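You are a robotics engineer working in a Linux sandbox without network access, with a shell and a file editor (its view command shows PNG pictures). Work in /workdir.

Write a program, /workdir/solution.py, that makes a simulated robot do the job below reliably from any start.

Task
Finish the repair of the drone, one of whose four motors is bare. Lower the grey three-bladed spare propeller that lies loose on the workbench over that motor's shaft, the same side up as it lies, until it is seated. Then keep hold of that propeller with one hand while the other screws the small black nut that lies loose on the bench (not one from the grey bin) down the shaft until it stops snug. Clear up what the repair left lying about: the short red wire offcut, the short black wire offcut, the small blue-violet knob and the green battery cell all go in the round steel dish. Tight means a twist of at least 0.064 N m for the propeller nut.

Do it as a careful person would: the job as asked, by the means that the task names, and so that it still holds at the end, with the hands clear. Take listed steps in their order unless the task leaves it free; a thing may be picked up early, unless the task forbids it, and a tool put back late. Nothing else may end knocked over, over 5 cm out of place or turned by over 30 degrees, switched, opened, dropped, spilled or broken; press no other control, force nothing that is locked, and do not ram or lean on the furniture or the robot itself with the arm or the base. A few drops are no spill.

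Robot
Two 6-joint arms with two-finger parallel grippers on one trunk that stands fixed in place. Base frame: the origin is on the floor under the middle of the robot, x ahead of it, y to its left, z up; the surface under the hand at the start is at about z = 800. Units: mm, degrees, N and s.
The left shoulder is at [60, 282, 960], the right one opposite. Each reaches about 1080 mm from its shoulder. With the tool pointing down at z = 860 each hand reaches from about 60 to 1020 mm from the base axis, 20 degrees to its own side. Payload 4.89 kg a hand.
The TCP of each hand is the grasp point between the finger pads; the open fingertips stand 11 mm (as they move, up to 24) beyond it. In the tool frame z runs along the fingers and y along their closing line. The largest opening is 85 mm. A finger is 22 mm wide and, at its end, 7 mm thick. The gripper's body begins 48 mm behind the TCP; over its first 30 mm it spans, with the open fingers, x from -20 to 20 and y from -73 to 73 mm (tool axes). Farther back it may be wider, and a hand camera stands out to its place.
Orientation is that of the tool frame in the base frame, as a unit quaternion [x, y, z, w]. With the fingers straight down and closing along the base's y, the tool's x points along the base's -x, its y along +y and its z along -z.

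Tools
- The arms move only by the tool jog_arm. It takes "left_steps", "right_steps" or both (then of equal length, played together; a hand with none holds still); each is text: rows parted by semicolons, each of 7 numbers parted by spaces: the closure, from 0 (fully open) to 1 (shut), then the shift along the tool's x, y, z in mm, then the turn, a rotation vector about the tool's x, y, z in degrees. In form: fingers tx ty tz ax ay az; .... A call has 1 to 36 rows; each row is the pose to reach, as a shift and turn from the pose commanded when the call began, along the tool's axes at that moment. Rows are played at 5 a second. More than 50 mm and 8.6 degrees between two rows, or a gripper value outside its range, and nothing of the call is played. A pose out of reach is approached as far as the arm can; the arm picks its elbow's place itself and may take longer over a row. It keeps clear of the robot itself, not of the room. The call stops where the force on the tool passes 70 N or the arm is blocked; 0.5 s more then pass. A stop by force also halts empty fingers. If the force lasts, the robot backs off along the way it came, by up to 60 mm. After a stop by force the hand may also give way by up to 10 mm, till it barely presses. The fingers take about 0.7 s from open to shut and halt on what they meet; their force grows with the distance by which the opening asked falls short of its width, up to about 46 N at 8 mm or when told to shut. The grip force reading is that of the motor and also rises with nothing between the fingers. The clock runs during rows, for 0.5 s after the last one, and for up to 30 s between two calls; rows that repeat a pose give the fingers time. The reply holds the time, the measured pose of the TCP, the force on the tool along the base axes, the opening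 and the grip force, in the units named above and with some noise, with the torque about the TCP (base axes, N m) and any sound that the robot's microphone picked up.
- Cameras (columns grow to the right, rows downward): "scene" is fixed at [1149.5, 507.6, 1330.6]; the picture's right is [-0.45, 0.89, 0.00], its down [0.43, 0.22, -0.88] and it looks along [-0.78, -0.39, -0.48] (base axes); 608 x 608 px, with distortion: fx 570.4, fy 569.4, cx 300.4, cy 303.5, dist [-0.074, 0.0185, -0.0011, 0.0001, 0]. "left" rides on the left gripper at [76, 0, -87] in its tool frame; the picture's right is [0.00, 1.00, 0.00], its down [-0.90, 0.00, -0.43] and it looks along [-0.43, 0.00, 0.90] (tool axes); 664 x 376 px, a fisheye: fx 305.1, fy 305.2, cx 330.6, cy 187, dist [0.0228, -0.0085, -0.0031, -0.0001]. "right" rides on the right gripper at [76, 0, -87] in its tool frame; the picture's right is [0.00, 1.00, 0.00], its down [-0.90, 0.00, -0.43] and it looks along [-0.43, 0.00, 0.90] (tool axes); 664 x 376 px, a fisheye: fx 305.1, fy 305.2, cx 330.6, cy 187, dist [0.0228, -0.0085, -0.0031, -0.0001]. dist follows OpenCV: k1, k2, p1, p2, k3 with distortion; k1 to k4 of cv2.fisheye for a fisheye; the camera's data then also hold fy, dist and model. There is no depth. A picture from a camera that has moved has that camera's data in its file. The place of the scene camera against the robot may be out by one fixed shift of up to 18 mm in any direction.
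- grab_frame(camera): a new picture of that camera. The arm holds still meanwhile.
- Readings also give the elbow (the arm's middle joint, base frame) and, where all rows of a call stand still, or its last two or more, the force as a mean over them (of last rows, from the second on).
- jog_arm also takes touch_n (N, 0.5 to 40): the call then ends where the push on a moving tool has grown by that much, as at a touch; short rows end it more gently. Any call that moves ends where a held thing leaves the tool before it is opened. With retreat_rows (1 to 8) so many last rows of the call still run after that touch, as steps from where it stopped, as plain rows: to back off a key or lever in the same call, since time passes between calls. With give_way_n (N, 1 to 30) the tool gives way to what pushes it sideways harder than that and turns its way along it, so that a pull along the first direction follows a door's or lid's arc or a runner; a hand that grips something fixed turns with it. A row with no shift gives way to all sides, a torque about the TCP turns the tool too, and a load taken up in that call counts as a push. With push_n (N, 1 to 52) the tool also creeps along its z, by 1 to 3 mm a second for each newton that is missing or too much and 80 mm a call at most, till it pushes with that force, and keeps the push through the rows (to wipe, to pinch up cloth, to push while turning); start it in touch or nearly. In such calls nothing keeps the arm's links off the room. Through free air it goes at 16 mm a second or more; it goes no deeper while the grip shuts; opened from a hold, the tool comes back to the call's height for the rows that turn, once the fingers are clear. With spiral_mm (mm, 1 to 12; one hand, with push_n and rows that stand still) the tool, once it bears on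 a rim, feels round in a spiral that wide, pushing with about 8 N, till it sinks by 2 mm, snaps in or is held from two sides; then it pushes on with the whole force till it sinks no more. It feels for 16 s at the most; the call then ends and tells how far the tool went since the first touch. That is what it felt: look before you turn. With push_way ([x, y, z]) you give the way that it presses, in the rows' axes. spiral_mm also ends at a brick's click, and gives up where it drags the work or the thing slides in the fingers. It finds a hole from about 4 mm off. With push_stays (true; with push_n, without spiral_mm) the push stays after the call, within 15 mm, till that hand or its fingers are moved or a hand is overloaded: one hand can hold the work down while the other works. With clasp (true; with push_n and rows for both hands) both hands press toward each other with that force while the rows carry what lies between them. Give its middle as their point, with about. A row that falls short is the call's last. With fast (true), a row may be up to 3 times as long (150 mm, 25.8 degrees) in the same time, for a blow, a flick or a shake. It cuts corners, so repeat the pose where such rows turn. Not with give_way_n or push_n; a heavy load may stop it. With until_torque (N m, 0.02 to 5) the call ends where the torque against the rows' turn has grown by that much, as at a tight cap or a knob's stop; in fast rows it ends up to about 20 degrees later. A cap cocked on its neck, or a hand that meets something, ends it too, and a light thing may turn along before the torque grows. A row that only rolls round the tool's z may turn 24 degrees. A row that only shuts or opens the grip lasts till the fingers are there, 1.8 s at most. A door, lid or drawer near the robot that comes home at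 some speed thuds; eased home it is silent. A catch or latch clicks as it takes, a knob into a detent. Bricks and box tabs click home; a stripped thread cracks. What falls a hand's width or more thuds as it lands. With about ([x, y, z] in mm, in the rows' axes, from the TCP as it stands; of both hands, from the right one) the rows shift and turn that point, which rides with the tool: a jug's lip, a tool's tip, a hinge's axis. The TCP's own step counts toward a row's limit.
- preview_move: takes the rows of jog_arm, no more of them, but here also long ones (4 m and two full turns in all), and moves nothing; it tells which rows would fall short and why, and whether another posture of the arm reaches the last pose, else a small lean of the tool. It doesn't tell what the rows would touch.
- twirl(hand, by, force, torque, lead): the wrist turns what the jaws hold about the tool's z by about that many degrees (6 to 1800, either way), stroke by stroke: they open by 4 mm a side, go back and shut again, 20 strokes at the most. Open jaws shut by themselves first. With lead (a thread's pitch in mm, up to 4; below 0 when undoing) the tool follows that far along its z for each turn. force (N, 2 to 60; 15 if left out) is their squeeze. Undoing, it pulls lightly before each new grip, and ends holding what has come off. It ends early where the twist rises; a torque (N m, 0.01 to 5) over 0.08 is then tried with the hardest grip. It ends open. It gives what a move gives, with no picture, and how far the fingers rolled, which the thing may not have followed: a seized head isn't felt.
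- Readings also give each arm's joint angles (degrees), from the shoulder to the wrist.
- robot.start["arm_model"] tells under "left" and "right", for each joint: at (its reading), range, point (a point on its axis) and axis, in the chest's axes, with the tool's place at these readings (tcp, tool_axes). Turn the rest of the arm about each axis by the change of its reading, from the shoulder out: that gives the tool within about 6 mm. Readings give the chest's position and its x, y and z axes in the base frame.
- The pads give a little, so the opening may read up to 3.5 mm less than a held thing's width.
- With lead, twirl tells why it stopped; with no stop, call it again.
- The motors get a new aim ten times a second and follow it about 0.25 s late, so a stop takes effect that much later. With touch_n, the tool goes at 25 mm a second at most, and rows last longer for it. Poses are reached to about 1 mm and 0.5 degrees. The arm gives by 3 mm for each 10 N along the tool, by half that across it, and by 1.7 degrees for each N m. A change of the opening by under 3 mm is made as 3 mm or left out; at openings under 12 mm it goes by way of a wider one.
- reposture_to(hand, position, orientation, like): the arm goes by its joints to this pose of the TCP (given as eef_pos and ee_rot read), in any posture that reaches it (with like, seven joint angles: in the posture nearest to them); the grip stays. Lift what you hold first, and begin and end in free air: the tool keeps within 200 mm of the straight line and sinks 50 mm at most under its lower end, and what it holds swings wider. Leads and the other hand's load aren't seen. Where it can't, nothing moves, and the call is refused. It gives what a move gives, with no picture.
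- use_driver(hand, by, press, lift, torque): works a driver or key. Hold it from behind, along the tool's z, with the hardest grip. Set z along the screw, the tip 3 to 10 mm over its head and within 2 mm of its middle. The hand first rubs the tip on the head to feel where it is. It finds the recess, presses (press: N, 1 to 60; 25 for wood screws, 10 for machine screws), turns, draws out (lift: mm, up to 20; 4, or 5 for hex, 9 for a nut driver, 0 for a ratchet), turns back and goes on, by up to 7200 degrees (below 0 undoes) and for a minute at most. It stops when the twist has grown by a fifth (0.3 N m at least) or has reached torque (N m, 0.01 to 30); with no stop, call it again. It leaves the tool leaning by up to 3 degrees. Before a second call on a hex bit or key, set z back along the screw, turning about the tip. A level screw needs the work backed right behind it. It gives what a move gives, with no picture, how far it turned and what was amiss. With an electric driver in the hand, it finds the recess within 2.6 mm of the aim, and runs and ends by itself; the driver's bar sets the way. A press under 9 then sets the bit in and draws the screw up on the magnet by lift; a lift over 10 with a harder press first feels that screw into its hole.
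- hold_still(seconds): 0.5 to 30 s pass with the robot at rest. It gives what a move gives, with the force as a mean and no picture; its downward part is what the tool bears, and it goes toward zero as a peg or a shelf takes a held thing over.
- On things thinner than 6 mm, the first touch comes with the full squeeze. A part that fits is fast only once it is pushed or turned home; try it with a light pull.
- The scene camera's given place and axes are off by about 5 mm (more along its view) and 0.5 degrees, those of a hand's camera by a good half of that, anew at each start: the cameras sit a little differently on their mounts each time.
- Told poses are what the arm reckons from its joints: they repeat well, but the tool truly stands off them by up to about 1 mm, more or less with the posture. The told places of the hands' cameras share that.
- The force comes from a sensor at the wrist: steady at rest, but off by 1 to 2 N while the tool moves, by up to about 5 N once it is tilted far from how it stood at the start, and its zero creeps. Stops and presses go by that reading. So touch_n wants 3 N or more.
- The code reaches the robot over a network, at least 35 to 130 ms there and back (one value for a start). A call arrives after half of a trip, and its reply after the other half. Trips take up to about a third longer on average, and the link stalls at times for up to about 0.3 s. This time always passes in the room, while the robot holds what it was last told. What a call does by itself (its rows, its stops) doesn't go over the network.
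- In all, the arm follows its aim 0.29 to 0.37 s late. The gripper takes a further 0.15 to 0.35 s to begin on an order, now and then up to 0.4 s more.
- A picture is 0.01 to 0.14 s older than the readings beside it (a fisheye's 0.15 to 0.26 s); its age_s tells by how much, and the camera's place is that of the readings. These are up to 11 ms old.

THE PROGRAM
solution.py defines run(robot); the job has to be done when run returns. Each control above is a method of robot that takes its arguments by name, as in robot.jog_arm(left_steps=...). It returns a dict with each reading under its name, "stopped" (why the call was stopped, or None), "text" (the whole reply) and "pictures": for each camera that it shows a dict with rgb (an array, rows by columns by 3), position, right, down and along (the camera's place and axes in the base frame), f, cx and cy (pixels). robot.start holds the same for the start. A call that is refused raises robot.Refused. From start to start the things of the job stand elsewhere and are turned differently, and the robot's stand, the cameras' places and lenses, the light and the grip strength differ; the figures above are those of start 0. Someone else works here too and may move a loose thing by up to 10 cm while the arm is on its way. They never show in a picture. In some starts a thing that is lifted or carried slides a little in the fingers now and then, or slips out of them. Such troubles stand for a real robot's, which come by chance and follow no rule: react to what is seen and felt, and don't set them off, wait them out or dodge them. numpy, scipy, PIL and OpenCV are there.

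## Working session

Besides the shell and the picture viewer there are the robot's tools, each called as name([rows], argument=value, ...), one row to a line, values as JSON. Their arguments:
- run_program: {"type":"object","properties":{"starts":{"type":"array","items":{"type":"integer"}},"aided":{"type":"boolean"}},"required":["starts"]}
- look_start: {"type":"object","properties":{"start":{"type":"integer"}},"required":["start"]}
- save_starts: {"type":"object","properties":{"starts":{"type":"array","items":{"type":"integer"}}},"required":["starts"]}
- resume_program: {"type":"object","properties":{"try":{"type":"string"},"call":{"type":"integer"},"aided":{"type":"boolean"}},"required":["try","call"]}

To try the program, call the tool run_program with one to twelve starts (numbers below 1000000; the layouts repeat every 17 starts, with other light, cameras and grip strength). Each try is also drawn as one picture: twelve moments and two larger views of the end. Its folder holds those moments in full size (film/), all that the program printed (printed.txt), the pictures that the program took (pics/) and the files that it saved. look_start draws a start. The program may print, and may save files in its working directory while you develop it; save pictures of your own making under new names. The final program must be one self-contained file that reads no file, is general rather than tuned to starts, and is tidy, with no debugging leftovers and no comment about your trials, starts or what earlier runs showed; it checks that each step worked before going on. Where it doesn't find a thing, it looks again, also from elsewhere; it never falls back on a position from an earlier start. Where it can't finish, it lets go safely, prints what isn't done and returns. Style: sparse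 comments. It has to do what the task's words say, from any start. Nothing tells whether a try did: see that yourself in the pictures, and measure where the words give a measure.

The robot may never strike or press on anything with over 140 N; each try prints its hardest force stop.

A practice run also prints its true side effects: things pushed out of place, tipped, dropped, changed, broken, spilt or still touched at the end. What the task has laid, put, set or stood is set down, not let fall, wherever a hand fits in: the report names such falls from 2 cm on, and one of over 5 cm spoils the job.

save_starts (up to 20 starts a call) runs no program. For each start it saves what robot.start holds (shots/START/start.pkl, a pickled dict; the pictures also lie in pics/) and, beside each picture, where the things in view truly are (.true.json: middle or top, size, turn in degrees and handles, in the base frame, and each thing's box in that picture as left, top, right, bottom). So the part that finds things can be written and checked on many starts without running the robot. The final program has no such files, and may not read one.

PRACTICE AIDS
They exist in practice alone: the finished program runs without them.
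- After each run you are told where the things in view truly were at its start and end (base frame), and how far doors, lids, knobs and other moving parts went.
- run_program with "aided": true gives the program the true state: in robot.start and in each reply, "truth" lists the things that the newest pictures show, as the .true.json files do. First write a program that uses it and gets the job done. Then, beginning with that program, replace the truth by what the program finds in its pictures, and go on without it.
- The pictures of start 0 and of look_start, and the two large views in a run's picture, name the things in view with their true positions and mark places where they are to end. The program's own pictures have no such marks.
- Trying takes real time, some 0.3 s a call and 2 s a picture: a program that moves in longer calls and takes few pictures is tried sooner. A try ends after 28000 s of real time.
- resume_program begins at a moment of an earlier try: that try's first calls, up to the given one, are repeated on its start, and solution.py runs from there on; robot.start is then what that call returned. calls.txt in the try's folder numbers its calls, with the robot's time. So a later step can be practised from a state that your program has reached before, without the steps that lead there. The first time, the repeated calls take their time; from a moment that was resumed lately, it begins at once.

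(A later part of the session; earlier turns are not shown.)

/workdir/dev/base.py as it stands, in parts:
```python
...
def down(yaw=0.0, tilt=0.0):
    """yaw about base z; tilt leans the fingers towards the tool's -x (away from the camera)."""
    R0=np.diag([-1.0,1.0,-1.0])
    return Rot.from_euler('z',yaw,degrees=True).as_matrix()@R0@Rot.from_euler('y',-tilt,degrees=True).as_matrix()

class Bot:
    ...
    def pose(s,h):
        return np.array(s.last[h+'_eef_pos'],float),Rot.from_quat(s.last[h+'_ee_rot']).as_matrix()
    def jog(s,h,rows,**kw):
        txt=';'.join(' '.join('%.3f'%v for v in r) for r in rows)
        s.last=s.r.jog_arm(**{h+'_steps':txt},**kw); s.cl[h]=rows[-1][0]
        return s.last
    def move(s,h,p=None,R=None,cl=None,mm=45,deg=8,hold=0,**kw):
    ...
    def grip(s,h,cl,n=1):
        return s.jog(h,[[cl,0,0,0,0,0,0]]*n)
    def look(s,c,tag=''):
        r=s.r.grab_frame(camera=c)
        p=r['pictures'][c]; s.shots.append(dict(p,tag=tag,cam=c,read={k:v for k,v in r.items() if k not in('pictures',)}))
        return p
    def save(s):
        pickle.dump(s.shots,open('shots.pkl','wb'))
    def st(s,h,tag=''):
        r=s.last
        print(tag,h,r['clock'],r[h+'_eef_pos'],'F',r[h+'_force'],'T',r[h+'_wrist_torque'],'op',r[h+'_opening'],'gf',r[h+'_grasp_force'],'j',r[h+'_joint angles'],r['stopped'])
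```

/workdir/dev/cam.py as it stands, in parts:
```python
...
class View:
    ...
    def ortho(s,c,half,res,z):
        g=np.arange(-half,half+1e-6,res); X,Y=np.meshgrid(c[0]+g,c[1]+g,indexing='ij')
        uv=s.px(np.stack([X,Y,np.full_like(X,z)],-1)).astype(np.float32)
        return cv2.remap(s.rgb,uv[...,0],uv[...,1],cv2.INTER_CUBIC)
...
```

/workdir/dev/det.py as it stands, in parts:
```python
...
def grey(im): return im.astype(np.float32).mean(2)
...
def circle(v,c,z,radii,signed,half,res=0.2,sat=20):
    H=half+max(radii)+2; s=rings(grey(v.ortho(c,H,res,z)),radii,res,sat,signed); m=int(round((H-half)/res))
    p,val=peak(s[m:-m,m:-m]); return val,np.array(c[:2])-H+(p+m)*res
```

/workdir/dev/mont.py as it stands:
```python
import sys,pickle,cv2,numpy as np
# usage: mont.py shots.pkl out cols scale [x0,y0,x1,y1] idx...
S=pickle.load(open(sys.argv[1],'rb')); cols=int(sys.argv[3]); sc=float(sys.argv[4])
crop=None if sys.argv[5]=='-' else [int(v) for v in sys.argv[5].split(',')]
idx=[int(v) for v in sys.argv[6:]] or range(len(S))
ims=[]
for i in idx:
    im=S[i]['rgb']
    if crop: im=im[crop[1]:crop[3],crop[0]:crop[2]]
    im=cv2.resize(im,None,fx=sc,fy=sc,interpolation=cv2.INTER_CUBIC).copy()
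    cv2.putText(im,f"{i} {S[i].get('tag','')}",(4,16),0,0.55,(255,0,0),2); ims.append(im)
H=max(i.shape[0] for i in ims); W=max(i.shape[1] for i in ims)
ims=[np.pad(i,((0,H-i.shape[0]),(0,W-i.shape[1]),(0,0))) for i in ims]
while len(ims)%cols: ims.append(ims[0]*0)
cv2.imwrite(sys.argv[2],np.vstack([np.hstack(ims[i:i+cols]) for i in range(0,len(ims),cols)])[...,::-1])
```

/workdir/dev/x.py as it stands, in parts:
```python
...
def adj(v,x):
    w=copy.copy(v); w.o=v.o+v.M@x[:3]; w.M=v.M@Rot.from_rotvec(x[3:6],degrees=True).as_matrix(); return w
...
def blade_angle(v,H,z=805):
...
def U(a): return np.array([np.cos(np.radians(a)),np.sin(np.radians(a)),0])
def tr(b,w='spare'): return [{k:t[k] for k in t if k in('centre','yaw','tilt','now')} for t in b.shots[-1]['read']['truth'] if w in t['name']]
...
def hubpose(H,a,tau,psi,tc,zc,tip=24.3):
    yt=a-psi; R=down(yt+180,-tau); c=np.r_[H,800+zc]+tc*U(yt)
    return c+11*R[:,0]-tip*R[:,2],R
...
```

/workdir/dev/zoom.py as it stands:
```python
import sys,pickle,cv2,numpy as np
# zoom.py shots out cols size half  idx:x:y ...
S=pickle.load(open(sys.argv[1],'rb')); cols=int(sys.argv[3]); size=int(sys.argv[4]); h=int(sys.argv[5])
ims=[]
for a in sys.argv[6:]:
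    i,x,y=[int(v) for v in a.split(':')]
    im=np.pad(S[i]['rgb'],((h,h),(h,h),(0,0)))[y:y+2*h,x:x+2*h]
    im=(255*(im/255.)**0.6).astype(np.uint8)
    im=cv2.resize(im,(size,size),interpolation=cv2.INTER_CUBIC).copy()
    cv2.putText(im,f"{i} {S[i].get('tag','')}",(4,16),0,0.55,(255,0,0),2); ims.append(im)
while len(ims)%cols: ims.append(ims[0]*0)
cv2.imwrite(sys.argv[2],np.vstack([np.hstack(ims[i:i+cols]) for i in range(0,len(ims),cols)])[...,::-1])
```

View /workdir/v/a.png

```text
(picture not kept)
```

```bash
cd /workdir; cat >> dev/x.py <<'E'
def settle(b,h,p,R,tol=0.3,tries=5):
    for k in range(tries):
        p0,R0=b.pose(h); e=p-p0; w=Rot.from_matrix(R0.T@R).as_rotvec(degrees=True)
        print('   settle',k,e,w)
        if np.hypot(*e[:2])<tol and abs(e[2])<0.5: break
        c=b.cl[h]; b.jog(h,[[c,*(R0.T@(e+[0,0,d])),*w] for d in (4,4,2,0,0)])
def hub_in_hand(b,h,cal,off):
    p,R=b.pose(h); v=adj(View(b.look(h,'held')),cal); g=p+R@off
    val,H=circle(v,g,g[2],[6.8,2.6],[0,0],4,sat=10); o=R.T@(np.r_[H,g[2]]-p); print('in hand',round(val,2),o); return o
E
cat > dev/e6.py <<'E'
def run(robot):
    b=Bot(robot); h='left'
    cal=np.array([0.619,-0.487,0.03,0.012,0.087,0.025]); H=np.array([477.45,442.6]); S=np.array([751.94,76.77,884.85]); a=5.0
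    a=min([a+120*k for k in range(-3,3)],key=lambda x:abs(x-14+120))
    p,R=hubpose(H,a,30,14,1.0,1.5,24.6)
    b.move(h,p+[0,0,60],down(a-14+180),cl=1-26/85)
    b.move(h,p+[0,0,20],R,hold=1)
    b.move(h,p,R,mm=5,hold=1); settle(b,h,p,R)
    b.grip(h,1.0,3); b.st(h,'grip'); p1,R1=b.pose(h); off=R1.T@(np.r_[H,808]-p1); print(off)
    b.move(h,p1+[0,0,25],mm=8,hold=1); off=hub_in_hand(b,h,cal,off)
    R=down(-54+180,-30)
    b.move(h,[p1[0],p1[1],940]); b.move(h,S+[0,0,8+25]-R@off,R,hold=1); b.st(h,'over')
    off=hub_in_hand(b,h,cal,off); print(tr(b))
    p=S+[0,0,8+3]-R@off
    b.move(h,p,R,mm=6,hold=1); settle(b,h,p,R); off=hub_in_hand(b,h,cal,off); b.st(h,'hover')
    for k in range(12):
        p0,R0=b.pose(h); b.jog(h,[[1,*(R0.T@[0,0,-2]),0,0,0]]*3); p0,R0=b.pose(h); print(p0+R0@off,b.last['left_force'],b.last['stopped'])
        if k==1: b.look(h,'in')
        if b.last['left_force'][2]>6: break
    b.look(h,'end'); print(tr(b),tr(b,'motor'))
    b.save()
E
cat dev/base.py dev/cam.py dev/det.py dev/x.py dev/e6.py > solution.py
cat > dev/last.sh <<'E'
ls -d /workdir/runs/* | tail -1
E
```

```text
(no output)
```

resume_program(try="004_start0", call=16, aided=true)

```text
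start 0: the program ran to its end; ended at 54 s after 21 calls; force stops 0; side effects: spare prop cw is still touched; picture: runs/007_start0/film.png
truly, at the start (base frame, mm): drone motor middle [752.0, 77.0, 859.0], turned to 0.0 degrees (shut 0.0, open 360.0); clockwise spare propeller middle [481.0, 427.0, 805.0], turned -15.0 degrees; lithium cell middle [319.0, -85.0, 809.0], turned 17.0 degrees; steel parts dish middle [481.0, -291.0, 815.0], turned -122.0 degrees; control knob middle [386.0, -76.0, 810.0], turned -37.0 degrees; wire offcut middle [436.0, 1.0, 802.0], turned -35.0 degrees; wire offcut middle [503.0, -39.0, 802.0], turned -57.0 degrees; propeller nut middle [701.0, -110.0, 879.0], turned 180.0 degrees; deep kit box catch middle [635.0, -254.0, 854.0], turned to 90.0 degrees (shut 0.0, open 90.0); anticlockwise propeller middle [692.0, -97.0, 873.0], turned 180.0 degrees; drone motor middle [701.0, -110.0, 859.0], turned to -0.0 degrees (shut 0.0, open 360.0); pitch stick middle [688.0, 364.0, 861.0], turned to 0.0 degrees (shut -28.0, open 28.0); joystick module middle [662.0, -294.0, 851.0], turned 67.0 degrees; sensor board middle [681.0, -239.0, 833.0], turned -113.0 degrees; deep kit box catch middle [601.0, -335.0, 854.0], turned to 90.0 degrees (shut 0.0, open 90.0); servo plug middle [616.0, -338.0, 857.0], turned 167.0 degrees
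truly, at the end (base frame, mm): drone motor middle [752.0, 77.0, 859.0], turned to -0.0 degrees (shut 0.0, open 360.0); clockwise spare propeller middle [768.0, 75.0, 888.0], turned 62.0 degrees; lithium cell middle [319.0, -85.0, 809.0], turned 17.0 degrees; steel parts dish middle [481.0, -291.0, 815.0], turned -122.0 degrees; control knob middle [386.0, -76.0, 810.0], turned -37.0 degrees; wire offcut middle [436.0, 1.0, 802.0], turned -35.0 degrees; wire offcut middle [503.0, -39.0, 802.0], turned -57.0 degrees; test probe middle [706.0, 165.0, 805.0], turned 177.0 degrees; quadcopter drone middle [850.0, -48.0, 858.0], turned 166.0 degrees; test probe middle [716.0, 221.0, 805.0], turned 174.0 degrees; black power lead middle [816.0, -100.0, 858.0]; propeller nut middle [701.0, -110.0, 879.0], turned 180.0 degrees; anticlockwise propeller middle [692.0, -97.0, 873.0], turned 180.0 degrees; drone motor middle [701.0, -110.0, 859.0], turned to 0.0 degrees (shut 0.0, open 360.0); brown power lead middle [816.0, -105.0, 855.0]; drone battery plug middle [811.0, -117.0, 897.0], turned 166.0 degrees
truly, parts that move: drone motor turns from 0 (shut) to 360 (open) degrees: 0 at the start, 0 to 0 on the way, -0 at the end; deep kit box catch turns from 0 (shut) to 90 (open) degrees: 90 at the start, 90 to 90 on the way, 90 at the end; drone motor turns from 0 (shut) to 360 (open) degrees: -0 at the start, -0 to -0 on the way, 0 at the end; pitch stick turns from -28 (shut) to 28 (open) degrees: 0 at the start, 0 to 0 on the way, 0 at the end; deep kit box catch turns from 0 (shut) to 90 (open) degrees: 90 at the start, 90 to 90 on the way, 90 at the end; drone motor turns from 0 (shut) to 360 (open) degrees: 0 at the start, 0 to 0 on the way, 0 at the end; thumb stick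 turns from -25 (shut) to 25 (open) degrees: -0 at the start, -0 to -0 on the way, -0 at the end; radio power switch slides from 0 (shut) to 8 (open) mm: -0 at the start, -0 to -0 on the way, -0 at the end
   settle 0 [-0.23  0.28 -0.1 ] [0.16 0.04 0.05]
   settle 1 [ 0.17 -0.02  0.  ] [0.16 0.04 0.05]
grip left 35.5 [478.4, 444.0, 828.4] F [1.1, 0.9, 0.1] T [-0.17, 0.14, -0.05] op 13.3 gf 46.2 j [-28.7, 17.6, 0.0, 118.0, 107.4, 79.1, 19.7] None
[-8.73 -0.2  18.51]
in hand 1.29 [-9.57  0.03 18.03]
over left 41.7 [751.7, 77.9, 938.9] F [0.0, 0.0, -1.0] T [-0.1, -0.01, -0.05] op 13.3 gf 46.2 j [9.9, 32.6, 0.0, 89.6, 144.6, 69.6, 140.2] None
in hand 0.78 [-10.03   0.21  17.76]
[{'centre': [768.0, 76.0, 914.0], 'yaw': 62.0, 'tilt': 1}]
   settle 0 [-0.61 -0.15  0.35] [0.03 0.02 0.19]
   settle 1 [ 0.69  0.15 -0.05] [-0.15 -0.16 -0.5 ]
   settle 2 [-0.81 -0.25  0.05] [0.03 0.02 0.19]
   settle 3 [ 0.09  0.15 -0.15] [0.03 0.02 0.19]
in hand 0.76 [-9.8  0.1 17.9]
hover left 48.8 [751.9, 76.9, 916.4] F [-0.1, 0.0, -1.6] T [-0.14, -0.07, -0.07] op 13.3 gf 45.5 j [10.0, 34.3, 0.0, 90.5, 147.3, 69.7, 140.3] None
[752.06  76.15 893.9 ] [-0.1, 0.1, -1.5] None
[752.06  76.25 892.3 ] [-0.4, -0.2, -0.4] None
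[752.04  76.35 892.3 ] [-0.9, -0.6, 2.9] None
[751.99  76.34 892.3 ] [-1.1, -0.4, 6.6] None
[{'centre': [768.0, 75.0, 888.0], 'yaw': 62.0, 'tilt': 1}] [{'centre': [752.0, 77.0, 859.0], 'now': -0.0}, {'centre': [701.0, -110.0, 859.0], 'now': 0.0}]
```

```bash
cd /workdir; d=$(sh dev/last.sh); head -14 $d/printed.txt | cut -c1-150; python3 dev/mont.py $d/shots.pkl v/a.png 5 2.0 255,170,405,330
```

```text
   settle 0 [-0.23  0.28 -0.1 ] [0.16 0.04 0.05]
   settle 1 [ 0.17 -0.02  0.  ] [0.16 0.04 0.05]
grip left 35.5 [478.4, 444.0, 828.4] F [1.1, 0.9, 0.1] T [-0.17, 0.14, -0.05] op 13.3 gf 46.2 j [-28.7, 17.6, 0.0, 118.0, 107.4, 79.1, 19.7] None
[-8.73 -0.2  18.51]
in hand 1.29 [-9.57  0.03 18.03]
over left 41.7 [751.7, 77.9, 938.9] F [0.0, 0.0, -1.0] T [-0.1, -0.01, -0.05] op 13.3 gf 46.2 j [9.9, 32.6, 0.0, 89.6, 144.6, 69.6, 140.2] None
in hand 0.78 [-10.03   0.21  17.76]
[{'centre': [768.0, 76.0, 914.0], 'yaw': 62.0, 'tilt': 1}]
   settle 0 [-0.61 -0.15  0.35] [0.03 0.02 0.19]
   settle 1 [ 0.69  0.15 -0.05] [-0.15 -0.16 -0.5 ]
   settle 2 [-0.81 -0.25  0.05] [0.03 0.02 0.19]
   settle 3 [ 0.09  0.15 -0.15] [0.03 0.02 0.19]
in hand 0.76 [-9.8  0.1 17.9]
hover left 48.8 [751.9, 76.9, 916.4] F [-0.1, 0.0, -1.6] T [-0.14, -0.07, -0.07] op 13.3 gf 45.5 j [10.0, 34.3, 0.0, 90.5, 147.3, 69.7, 140.3] None
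```

View /workdir/v/a.png

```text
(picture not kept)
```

```bash
cd /workdir; tail -8 runs/007_start0/calls.txt; cat > dev/e7.py <<'E'
def run(robot):
    b=Bot(robot); h='left'; off=np.array([-9.8,0.1,17.9])
    cal=np.array([0.619,-0.487,0.03,0.012,0.087,0.025]); S=np.array([751.94,76.77,884.85])
    p0,R0=b.pose(h)
    b.move(h,p0+[0,0,4],hold=1); b.st(h,'up')
    r=b.jog(h,[[1,0,0,0,0,0,0]]*5,push_n=8,spiral_mm=3,push_way=[float(x) for x in R0.T@[0,0,-1]]); print([l for l in r['text'].split('\n') if not l.startswith(('left_','right_','chest'))]); b.st(h,'spiral')
    p0,R0=b.pose(h); print(p0+R0@off)
    b.look(h,'end'); print(tr(b),tr(b,'motor'))
    b.grip(h,1-26/85,2); b.st(h,'open'); b.move(h,p0+[0,0,40],mm=10); b.move(h,[752,77,925],down(120),cl=0,hold=1)
    b.look(h,'after'); print(tr(b),tr(b,'motor'))
    b.save()
E
cat dev/base.py dev/cam.py dev/det.py dev/x.py dev/e7.py > solution.py
```

```text
30 48.8 s jog_arm
31 48.9 s grab_frame
32 50.2 s jog_arm
33 51.5 s jog_arm
34 51.6 s grab_frame
35 52.9 s jog_arm
36 54.3 s jog_arm
37 54.4 s grab_frame
```

resume_program(try="007_start0", call=36, aided=true)

```text
start 0: the program ran to its end; ended at 79 s after 7 calls; force stops 0; side effects: none; picture: runs/008_start0/film.png
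truly, at the start (base frame, mm): drone motor middle [752.0, 77.0, 859.0], turned to 0.0 degrees (shut 0.0, open 360.0); clockwise spare propeller middle [481.0, 427.0, 805.0], turned -15.0 degrees; lithium cell middle [319.0, -85.0, 809.0], turned 17.0 degrees; steel parts dish middle [481.0, -291.0, 815.0], turned -122.0 degrees; control knob middle [386.0, -76.0, 810.0], turned -37.0 degrees; wire offcut middle [436.0, 1.0, 802.0], turned -35.0 degrees; wire offcut middle [503.0, -39.0, 802.0], turned -57.0 degrees; propeller nut middle [701.0, -110.0, 879.0], turned 180.0 degrees; deep kit box catch middle [635.0, -254.0, 854.0], turned to 90.0 degrees (shut 0.0, open 90.0); anticlockwise propeller middle [692.0, -97.0, 873.0], turned 180.0 degrees; drone motor middle [701.0, -110.0, 859.0], turned to -0.0 degrees (shut 0.0, open 360.0); pitch stick middle [688.0, 364.0, 861.0], turned to 0.0 degrees (shut -28.0, open 28.0); joystick module middle [662.0, -294.0, 851.0], turned 67.0 degrees; sensor board middle [681.0, -239.0, 833.0], turned -113.0 degrees; deep kit box catch middle [601.0, -335.0, 854.0], turned to 90.0 degrees (shut 0.0, open 90.0); servo plug middle [616.0, -338.0, 857.0], turned 167.0 degrees
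truly, at the end (base frame, mm): drone motor middle [751.0, 76.0, 859.0], turned to 1.9 degrees (shut 0.0, open 360.0); clockwise spare propeller middle [767.0, 75.0, 874.0], turned 61.0 degrees; lithium cell middle [319.0, -85.0, 809.0], turned 17.0 degrees; steel parts dish middle [481.0, -291.0, 815.0], turned -122.0 degrees; control knob middle [386.0, -76.0, 810.0], turned -37.0 degrees; wire offcut middle [436.0, 1.0, 802.0], turned -35.0 degrees; wire offcut middle [503.0, -39.0, 802.0], turned -57.0 degrees; test probe middle [706.0, 165.0, 805.0], turned 177.0 degrees; quadcopter drone middle [849.0, -49.0, 858.0], turned 165.0 degrees; test probe middle [716.0, 221.0, 805.0], turned 174.0 degrees; propeller nut middle [700.0, -111.0, 879.0], turned 180.0 degrees; black power lead middle [815.0, -101.0, 858.0]; anticlockwise propeller middle [691.0, -98.0, 873.0], turned 180.0 degrees; drone motor middle [700.0, -111.0, 859.0], turned to -0.0 degrees (shut 0.0, open 360.0); brown power lead middle [815.0, -106.0, 855.0]; deep kit box catch middle [601.0, -335.0, 854.0], turned to 90.0 degrees (shut 0.0, open 90.0)
truly, parts that move: drone motor turns from 0 (shut) to 360 (open) degrees: 0 at the start, 0 to 0 on the way, 0 at the end; deep kit box catch turns from 0 (shut) to 90 (open) degrees: 90 at the start, 90 to 90 on the way, 90 at the end; drone motor turns from 0 (shut) to 360 (open) degrees: -0 at the start, -0 to -0 on the way, -0 at the end; pitch stick turns from -28 (shut) to 28 (open) degrees: 0 at the start, 0 to 0 on the way, 0 at the end; deep kit box catch turns from 0 (shut) to 90 (open) degrees: 90 at the start, 90 to 90 on the way, 90 at the end; drone motor turns from 0 (shut) to 360 (open) degrees: 0 at the start, 0 to 0 on the way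, 0 at the end; throttle stick turns from -28 (shut) to 28 (open) degrees: -28 at the start, -28 to -28 on the way, -28 at the end; radio power switch slides from 0 (shut) to 8 (open) mm: -0 at the start, -0 to -0 on the way, -0 at the end
up left 55.4 [752.0, 77.5, 912.5] F [0.0, -0.1, -1.6] T [-0.13, -0.05, -0.08] op 13.3 gf 45.9 j [9.9, 34.6, 0.0, 90.6, 147.7, 69.7, 140.2] None
['clock: 73.5', "left joints allow a turn about the tool's z of: [310.0, -30.0]", 'the left tool went since the first touch: [-1.2, -1.1, -0.4]']
spiral left 73.5 [750.5, 76.3, 898.3] F [3.9, 6.0, 6.3] T [-0.07, 0.04, -0.06] op 12.9 gf 45.5 j [9.9, 35.7, 0.0, 91.4, 149.6, 69.2, 139.0] None
[750.82  75.82 877.9 ]
[{'centre': [767.0, 75.0, 874.0], 'yaw': 63.0, 'tilt': 0}] [{'centre': [751.0, 76.0, 859.0], 'now': 0.4}, {'centre': [700.0, -111.0, 859.0], 'now': -0.0}]
open left 75.6 [750.4, 76.6, 898.4] F [0.2, -0.3, -1.8] T [-0.11, -0.04, -0.07] op 25.5 gf 0.0 j [9.9, 35.6, 0.0, 91.4, 149.6, 69.2, 139.0] None
[{'centre': [767.0, 75.0, 874.0], 'yaw': 61.0, 'tilt': 0}] [{'centre': [751.0, 76.0, 859.0], 'now': 1.9}, {'centre': [700.0, -111.0, 859.0], 'now': -0.0}]
```

```bash
cd /workdir; d=$(sh dev/last.sh); python3 -c "
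import pickle
for s in pickle.load(open('$d/shots.pkl','rb')): print([t for t in s['read']['truth'] if 'propeller' in t['name']])"; python3 dev/zoom.py $d/shots.pkl v/a.png 2 480 60 0:330:260 1:330:200; tail -3 $d/calls.txt
```

```text
[{'name': 'clockwise spare propeller', 'centre': [767.0, 75.0, 874.0], 'size': [157.0, 148.0, 10.0], 'yaw': 63.0, 'tilt': 0, 'foot_top_z': [869.0, 879.0]}, {'name': 'propeller nut', 'centre': [700.0, -111.0, 879.0], 'size': [10.0, 9.0, 7.0], 'yaw': 180.0, 'tilt': 0, 'foot_top_z': [876.0, 883.0]}, {'name': 'anticlockwise propeller', 'centre': [691.0, -98.0, 873.0], 'size': [155.0, 151.0, 10.0], 'yaw': 180.0, 'tilt': 0, 'foot_top_z': [868.0, 878.0]}]
[{'name': 'clockwise spare propeller', 'centre': [767.0, 75.0, 874.0], 'size': [157.0, 148.0, 10.0], 'yaw': 61.0, 'tilt': 0, 'foot_top_z': [870.0, 879.0]}, {'name': 'propeller nut', 'centre': [700.0, -111.0, 879.0], 'size': [10.0, 9.0, 7.0], 'yaw': 180.0, 'tilt': 0, 'foot_top_z': [876.0, 883.0]}, {'name': 'anticlockwise propeller', 'centre': [691.0, -98.0, 873.0], 'size': [155.0, 151.0, 10.0], 'yaw': 180.0, 'tilt': 0, 'foot_top_z': [868.0, 878.0]}]
41 77.1 s jog_arm
42 78.8 s jog_arm
43 79.0 s grab_frame
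```

View /workdir/v/a.png

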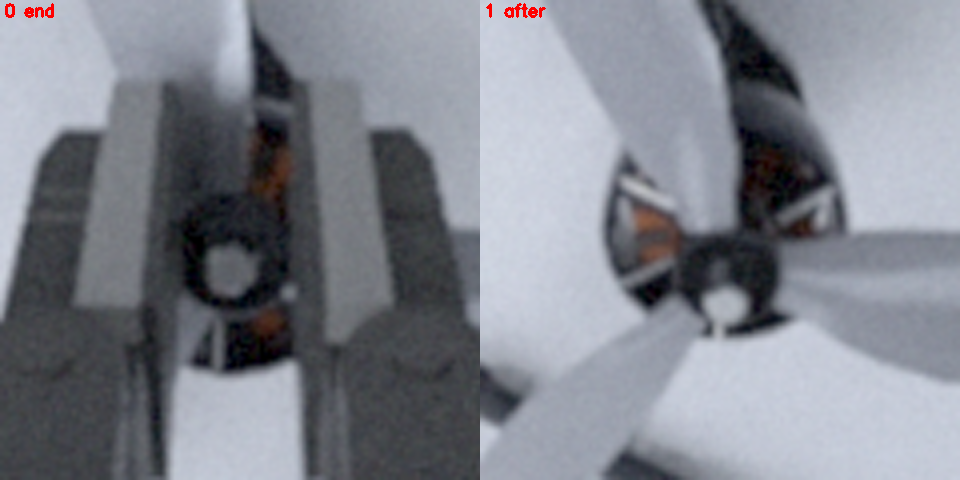

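```bash
cd /workdir; cat > dev/e8.py <<'E'
def run(robot):
    b=Bot(robot); h='left'; off=np.array([-9.8,0.1,17.9])
    p0,R0=b.pose(h)
    b.move(h,p0+[0,0,-8],mm=2,touch_n=6)
    for k in range(26):
        p0,R0=b.pose(h); b.jog(h,[[1,*(R0.T@[0,0,-1.2]),0,0,0]]*3); p0,R0=b.pose(h); print(p0+R0@off,b.last['left_force'],b.last['left_opening'],[l for l in b.last['text'].split('\n') if not l.startswith(('left','right_','chest','clock'))])
        if b.last['left_force'][2]>30: break
    b.look(h,'end'); print([t for t in b.shots[-1]['read']['truth'] if 'spare' in t['name'] or 'motor' in t['name']][:2])
    b.save()
E
cat dev/base.py dev/cam.py dev/det.py dev/x.py dev/e8.py > solution.py
```

```text
(no output)
```

resume_program(try="008_start0", call=37, aided=true)

```text
start 0: the program ran to its end; ended at 85 s after 23 calls; force stops 0; side effects: spare prop cw is still touched; picture: runs/009_start0/film.png
truly, at the start (base frame, mm): drone motor middle [752.0, 77.0, 859.0], turned to 0.0 degrees (shut 0.0, open 360.0); clockwise spare propeller middle [481.0, 427.0, 805.0], turned -15.0 degrees; lithium cell middle [319.0, -85.0, 809.0], turned 17.0 degrees; steel parts dish middle [481.0, -291.0, 815.0], turned -122.0 degrees; control knob middle [386.0, -76.0, 810.0], turned -37.0 degrees; wire offcut middle [436.0, 1.0, 802.0], turned -35.0 degrees; wire offcut middle [503.0, -39.0, 802.0], turned -57.0 degrees; propeller nut middle [701.0, -110.0, 879.0], turned 180.0 degrees; deep kit box catch middle [635.0, -254.0, 854.0], turned to 90.0 degrees (shut 0.0, open 90.0); anticlockwise propeller middle [692.0, -97.0, 873.0], turned 180.0 degrees; drone motor middle [701.0, -110.0, 859.0], turned to -0.0 degrees (shut 0.0, open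 360.0); pitch stick middle [688.0, 364.0, 861.0], turned to 0.0 degrees (shut -28.0, open 28.0); joystick module middle [662.0, -294.0, 851.0], turned 67.0 degrees; sensor board middle [681.0, -239.0, 833.0], turned -113.0 degrees; deep kit box catch middle [601.0, -335.0, 854.0], turned to 90.0 degrees (shut 0.0, open 90.0); servo plug middle [616.0, -338.0, 857.0], turned 167.0 degrees
truly, at the end (base frame, mm): drone motor middle [752.0, 77.0, 859.0], turned to -1.4 degrees (shut 0.0, open 360.0); clockwise spare propeller middle [768.0, 76.0, 873.0], turned 64.0 degrees; lithium cell middle [319.0, -85.0, 809.0], turned 17.0 degrees; steel parts dish middle [481.0, -291.0, 815.0], turned -122.0 degrees; control knob middle [386.0, -76.0, 810.0], turned -37.0 degrees; wire offcut middle [436.0, 1.0, 802.0], turned -35.0 degrees; wire offcut middle [503.0, -39.0, 802.0], turned -57.0 degrees; test probe middle [706.0, 165.0, 805.0], turned 177.0 degrees; quadcopter drone middle [850.0, -48.0, 858.0], turned 166.0 degrees; test probe middle [716.0, 221.0, 805.0], turned 174.0 degrees; black power lead middle [816.0, -100.0, 858.0]; propeller nut middle [701.0, -110.0, 879.0], turned 180.0 degrees; anticlockwise propeller middle [692.0, -97.0, 873.0], turned 180.0 degrees; drone motor middle [701.0, -110.0, 859.0], turned to 0.0 degrees (shut 0.0, open 360.0); brown power lead middle [816.0, -105.0, 855.0]; drone battery plug middle [811.0, -117.0, 897.0], turned 166.0 degrees
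truly, parts that move: drone motor turns from 0 (shut) to 360 (open) degrees: 0 at the start, -1.4 to 0 on the way, -1.4 at the end; deep kit box catch turns from 0 (shut) to 90 (open) degrees: 90 at the start, 90 to 90 on the way, 90 at the end; drone motor turns from 0 (shut) to 360 (open) degrees: -0 at the start, -0 to -0 on the way, 0 at the end; pitch stick turns from -28 (shut) to 28 (open) degrees: 0 at the start, 0 to 0 on the way, 0 at the end; deep kit box catch turns from 0 (shut) to 90 (open) degrees: 90 at the start, 90 to 90 on the way, 90 at the end
[752.15  76.75 883.  ] [-0.1, -0.2, -1.2] 13.3 []
[752.05  76.85 882.  ] [-0.2, 0.0, -1.6] 13.3 []
[752.05  77.05 880.7 ] [-0.1, 0.0, -1.3] 13.3 []
[751.95  76.95 879.3 ] [-0.3, 0.1, -1.4] 13.3 []
[751.93  77.01 879.  ] [-0.1, 0.2, 0.4] 13.3 []
[751.73  77.11 878.3 ] [0.1, 0.2, 2.2] 13.3 []
[751.73  77.11 878.3 ] [-0.1, 0.1, 3.2] 13.3 []
[751.77  77.19 878.3 ] [0.0, 0.2, 5.0] 13.3 []
[751.77  77.29 878.3 ] [-0.1, 0.2, 6.8] 13.3 []
[751.9   77.38 878.2 ] [-0.1, 0.4, 10.3] 13.3 []
[752.17  77.39 878.2 ] [-0.6, 0.1, 12.3] 13.3 []
[752.    77.17 878.1 ] [0.3, 0.8, 13.7] 13.3 []
[752.21  77.18 878.1 ] [-1.0, 0.0, 15.8] 13.3 []
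[751.91  77.08 877.1 ] [-0.9, 0.6, 15.9] 13.3 ['heard: snap']
[751.94  77.06 877.1 ] [-2.4, 0.3, 17.9] 13.3 []
[751.94  77.06 877.  ] [-2.9, 0.1, 21.4] 13.3 []
[751.97  77.   877.  ] [-3.4, 0.1, 23.4] 13.3 []
[752.02  77.02 876.91] [-3.4, 0.6, 25.3] 12.9 []
[752.02  77.02 876.81] [-3.9, 0.4, 27.1] 12.9 []
[752.04  76.97 876.71] [-4.0, 0.5, 28.9] 12.9 []
[752.04  76.97 876.61] [-4.1, 0.4, 30.8] 12.9 []
[{'name': 'drone motor', 'centre': [752.0, 77.0, 859.0], 'moves': 'turns', 'axis': [0.0, 0.0, -1.0], 'pivot': [752.0, 77.0, 851.0], 'now': -1.4, 'shut_open': [0.0, 360.0]}, {'name': 'clockwise spare propeller', 'centre': [768.0, 76.0, 873.0], 'size': [157.0, 148.0, 10.0], 'yaw': 64.0, 'tilt': 0, 'foot_top_z': [868.0, 878.0]}]
```

```bash
cd /workdir; cat >> dev/x.py <<'E'
def extra(r): return [l for l in r['text'].split('\n') if not l.startswith(('left_','right_','chest','clock','left joints','right joints'))]
def holdpose(S,beta,tau=50,r=56,phi=20,z=874.2):
    u=U(beta); w=U(beta+90); Z=np.array([0,0,1.]); t=np.radians(tau); f=np.radians(phi)
    n=np.sin(f)*w+np.cos(f)*Z; z_=-(np.sin(t)*u+np.cos(t)*n); x=np.cos(t)*u-np.sin(t)*n
    return np.r_[S[:2],z]+r*u+11*x-12*z_, np.array([x,np.cross(z_,x),z_]).T
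def nut_blob(v,c,z=803,half=14,res=0.2):
    g=grey(v.ortho(c,half,res,z)); bg=np.percentile(g,70); m=g<0.55*bg
    m=ni.binary_fill_holes(ni.binary_closing(m,iterations=4)); l,n=ni.label(m); k=1+np.argmax(np.bincount(l.ravel())[1:])
    return np.array(c[:2])-half+np.array(ni.center_of_mass(l==k))*res,(l==k).sum()*res*res
E
cat > dev/e9.py <<'E'
def run(robot):
    b=Bot(robot); h='left'
    cal=np.array([0.619,-0.487,0.03,0.012,0.087,0.025]); S=np.array([751.94,76.77,884.85])
    p0,R0=b.pose(h)
    b.jog(h,[[1,*(R0.T@[0,0,5]),0,0,0]]*2); b.st(h,'relax')
    b.grip(h,1-26/85,2); b.move(h,p0+[0,0,40],mm=10); b.move(h,[752,77,925],down(90),cl=0,hold=1)
    v=adj(View(b.look(h,'after')),cal); a=blade_angle(v,S,873); print(a,tr(b),circle(v,S,884.6,[2.4],[-1],3,sat=60))
    N=np.array([569.4,50.8])
    b.move(h,[600,100,960],down(90))
    for y in (90,0,-90,0):
        b.move(h,[N[0],N[1],865],down(y),hold=1); v=adj(View(b.look(h,'nut')),cal); print(y,nut_blob(v,N))
    b.move(h,[520,250,980],down(0))
    beta=a+120*round((200-a)/120); p,R=holdpose(S,beta); print(beta,p)
    h='right'
    b.move(h,p-60*R[:,2]+[0,0,40],R,cl=1-40/85); b.st(h,'pre')
    b.move(h,p-40*R[:,2],R); b.move(h,p,R,mm=8,hold=1); b.st(h,'at'); b.look(h,'at')
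    b.grip(h,1-12/85,4); b.st(h,'hold'); b.look(h,'hold'); print(tr(b),tr(b,'motor'))
    b.last=b.r.hold_still(seconds=10); b.st(h,'later'); b.look('scene'); print(tr(b),tr(b,'motor'))
    b.save()
E
cat dev/base.py dev/cam.py dev/det.py dev/x.py dev/e9.py > solution.py; sed -n '52,54p' runs/009_start0/calls.txt
```

```text
52 75.5 s jog_arm
53 76.8 s jog_arm
54 78.2 s jog_arm
```

resume_program(try="009_start0", call=54, aided=true)

```text
start 0: the program ran to its end; ended at 120 s after 23 calls; force stops 0; side effects: spare prop cw is still touched; picture: runs/010_start0/film.png
truly, at the start (base frame, mm): drone motor middle [752.0, 77.0, 859.0], turned to 0.0 degrees (shut 0.0, open 360.0); clockwise spare propeller middle [481.0, 427.0, 805.0], turned -15.0 degrees; lithium cell middle [319.0, -85.0, 809.0], turned 17.0 degrees; steel parts dish middle [481.0, -291.0, 815.0], turned -122.0 degrees; control knob middle [386.0, -76.0, 810.0], turned -37.0 degrees; wire offcut middle [436.0, 1.0, 802.0], turned -35.0 degrees; wire offcut middle [503.0, -39.0, 802.0], turned -57.0 degrees; propeller nut middle [701.0, -110.0, 879.0], turned 180.0 degrees; deep kit box catch middle [635.0, -254.0, 854.0], turned to 90.0 degrees (shut 0.0, open 90.0); anticlockwise propeller middle [692.0, -97.0, 873.0], turned 180.0 degrees; drone motor middle [701.0, -110.0, 859.0], turned to -0.0 degrees (shut 0.0, open 360.0); pitch stick middle [688.0, 364.0, 861.0], turned to 0.0 degrees (shut -28.0, open 28.0); joystick module middle [662.0, -294.0, 851.0], turned 67.0 degrees; sensor board middle [681.0, -239.0, 833.0], turned -113.0 degrees; deep kit box catch middle [601.0, -335.0, 854.0], turned to 90.0 degrees (shut 0.0, open 90.0); servo plug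 middle [616.0, -338.0, 857.0], turned 167.0 degrees
truly, at the end (base frame, mm): drone motor middle [752.0, 77.0, 859.0], turned to -0.4 degrees (shut 0.0, open 360.0); clockwise spare propeller middle [768.0, 76.0, 873.0], turned 63.0 degrees; lithium cell middle [319.0, -85.0, 809.0], turned 17.0 degrees; steel parts dish middle [481.0, -291.0, 815.0], turned -122.0 degrees; control knob middle [386.0, -76.0, 810.0], turned -37.0 degrees; wire offcut middle [436.0, 1.0, 802.0], turned -35.0 degrees; wire offcut middle [503.0, -39.0, 802.0], turned -57.0 degrees; propeller nut middle [570.0, 50.0, 803.0], turned 180.0 degrees; test probe middle [706.0, 165.0, 805.0], turned 177.0 degrees; anticlockwise propeller middle [692.0, -97.0, 873.0], turned 180.0 degrees; propeller nut middle [701.0, -110.0, 879.0], turned 180.0 degrees; drone motor middle [701.0, -110.0, 859.0], turned to 0.0 degrees (shut 0.0, open 360.0); masking tape middle [490.0, 220.0, 812.0], turned 180.0 degrees; test probe middle [716.0, 221.0, 805.0], turned 174.0 degrees; quadcopter drone middle [850.0, -48.0, 858.0], turned 166.0 degrees; glass fuse middle [596.0, 300.0, 802.0], turned -90.0 degrees
truly, parts that move: drone motor turns from 0 (shut) to 360 (open) degrees: 0 at the start, -0.4 to 0 on the way, -0.4 at the end; deep kit box catch turns from 0 (shut) to 90 (open) degrees: 90 at the start, 90 to 90 on the way, 90 at the end; drone motor turns from 0 (shut) to 360 (open) degrees: -0 at the start, -0 to -0 on the way, 0 at the end; pitch stick turns from -28 (shut) to 28 (open) degrees: 0 at the start, 0 to 0 on the way, 0 at the end; deep kit box catch turns from 0 (shut) to 90 (open) degrees: 90 at the start, 90 to 90 on the way, 90 at the end; deep kit box catch turns from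 0 (shut) to 90 (open) degrees: 90 at the start, 90 to 90 on the way, 90 at the end; drone motor turns from 0 (shut) to 360 (open) degrees: -0.3 at the start, -0.3 to -0.3 on the way, -0.3 at the end; radio power switch slides from 0 (shut) to 8 (open) mm: -0 at the start, -0 to -0 on the way, -0 at the end
relax left 79.3 [751.8, 77.5, 897.2] F [-1.4, 0.1, 12.6] T [-0.21, 0.01, -0.11] op 13.3 gf 45.4 j [9.9, 35.8, 0.0, 91.6, 150.3, 69.5, 140.1] None
82.0 [{'centre': [768.0, 76.0, 873.0], 'yaw': 62.0, 'tilt': 0}] (np.float32(0.5694496), array([752.06,  77.01]))
90 (array([569.94,  49.  ]), np.float64(91.80000000000001))
0 (array([569.31,  49.34]), np.float64(87.2))
-90 (array([569.96,  49.45]), np.float64(91.72000000000001))
0 (array([569.16,  49.21]), np.float64(87.76))
202.0 [684.85  49.93 873.53]
pre right 103.2 [645.5, 21.4, 950.3] F [0.0, -1.3, 0.2] T [0.12, 0.02, 0.17] op 40.2 gf 0.0 j [22.2, 30.8, 0.0, 110.7, 193.1, 77.3, 15.7] None
at right 106.5 [685.4, 49.8, 873.6] F [0.5, -0.7, 0.0] T [0.06, 0.07, 0.13] op 40.2 gf 0.0 j [23.5, 43.9, 0.0, 102.5, 198.6, 78.6, 16.1] None
hold right 108.7 [685.5, 49.6, 873.6] F [0.4, -0.7, 0.0] T [0.05, 0.08, 0.11] op 15.7 gf 17.6 j [23.4, 43.9, 0.0, 102.5, 198.6, 78.5, 16.2] None
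[{'centre': [768.0, 76.0, 873.0], 'yaw': 63.0, 'tilt': 0}] [{'centre': [752.0, 77.0, 859.0], 'now': -0.4}, {'centre': [701.0, -110.0, 859.0], 'now': 0.0}]
later right 119.5 [685.5, 49.6, 873.6] F [0.7, -1.0, -0.2] T [0.06, 0.06, 0.15] op 15.7 gf 17.7 j [23.5, 43.9, 0.0, 102.5, 198.6, 78.6, 16.2] None
[{'centre': [768.0, 76.0, 873.0], 'yaw': 63.0, 'tilt': 0}] [{'centre': [752.0, 77.0, 859.0], 'now': -0.4}, {'centre': [701.0, -110.0, 859.0], 'now': 0.0}]
```

```bash
cd /workdir; d=$(sh dev/last.sh); python3 dev/zoom.py $d/shots.pkl v/a.png 3 400 70 5:330:240 6:330:240 7:120:400; python3 dev/zoom.py $d/shots.pkl v/b.png 3 400 18 1:330:190 2:330:190 3:330:190; python3 -c "
import cv2,numpy as np; cv2.imwrite('v/a.png',np.vstack([cv2.imread('v/a.png'),cv2.imread('v/b.png')]))"; tail -3 $d/calls.txt
```

```text
75 108.8 s grab_frame
76 119.5 s hold_still
77 119.6 s grab_frame
```

View /workdir/v/a.png

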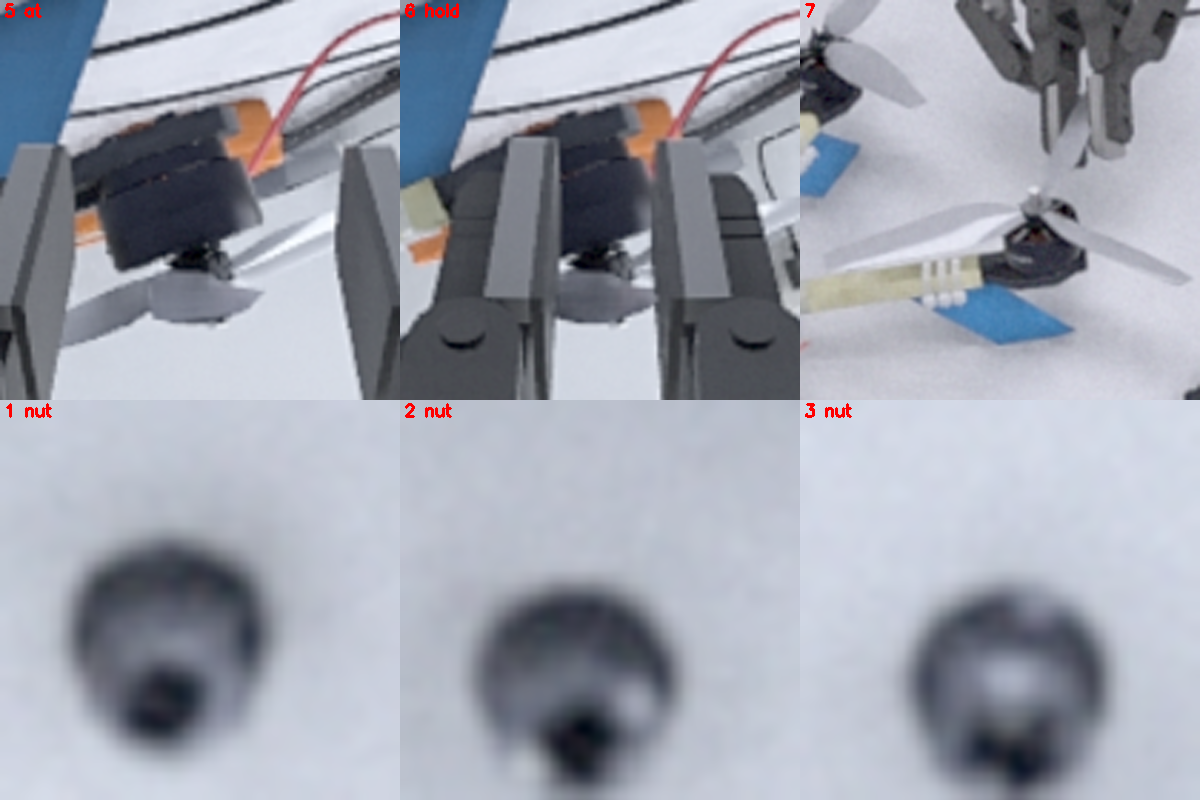

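```bash
cd /workdir; cat > dev/e10.py <<'E'
def run(robot):
    b=Bot(robot); h='left'; b.cl['right']=1-12/85
    cal=np.array([0.619,-0.487,0.03,0.012,0.087,0.025]); S=np.array([752.0,76.9,884.5])
    N=np.array([569.9,49.2]); R=down(-60)
    print(b.r.preview_move(left_steps='0 0 0 0 0 0 0')['text'])
    b.move('right',cl=1-40/85); p,Rr=b.pose('right'); b.move('right',p-50*Rr[:,2]); b.move('right',[480,-250,980])
    b.move(h,[N[0],N[1],930],R,cl=1-22/85)
    p=np.r_[N,827.3]; b.move(h,p+[0,0,15]); b.move(h,p,R,mm=5,hold=1); settle(b,h,p,R); b.look(h,'pre')
    b.grip(h,1,3); b.st(h,'grip'); b.look(h,'grip')
    b.move(h,p+[0,0,30],mm=8,hold=1); b.look(h,'lift'); b.st(h,'lift'); print(tr(b,'nut'))
    b.move(h,[N[0],N[1],960]); b.move(h,[S[0],S[1]+100,1000])
    p,Rr=holdpose(S,203); b.move('right',p-60*Rr[:,2]+[0,0,40],Rr);b.move('right',p-40*Rr[:,2],Rr); b.move('right',p,Rr,mm=8,hold=1); b.grip('right',1-11/85,4); b.st('right','hold')
    b.move(h,[S[0],S[1],950],R,hold=1); b.st(h,'over'); v=adj(View(b.look(h,'over')),cal); print(circle(v,S,884.6,[2.4],[-1],3,sat=60))
    p=S+[0,0,27.5+3]; b.move(h,p,R,mm=6,hold=1); settle(b,h,p,R); b.st(h,'hover'); b.look(h,'hover')
    for k in range(12):
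        b.jog(h,[[1,0,0,1,0,0,0]]*3); print(b.pose(h)[0],b.last['left_force'],extra(b.last))
        if b.last['left_force'][2]>5: break
    b.look(h,'end'); b.look('right','end'); print(tr(b,'nut'))
    b.save()
E
cat dev/base.py dev/cam.py dev/det.py dev/x.py dev/e10.py > solution.py
```

```text
(no output)
```

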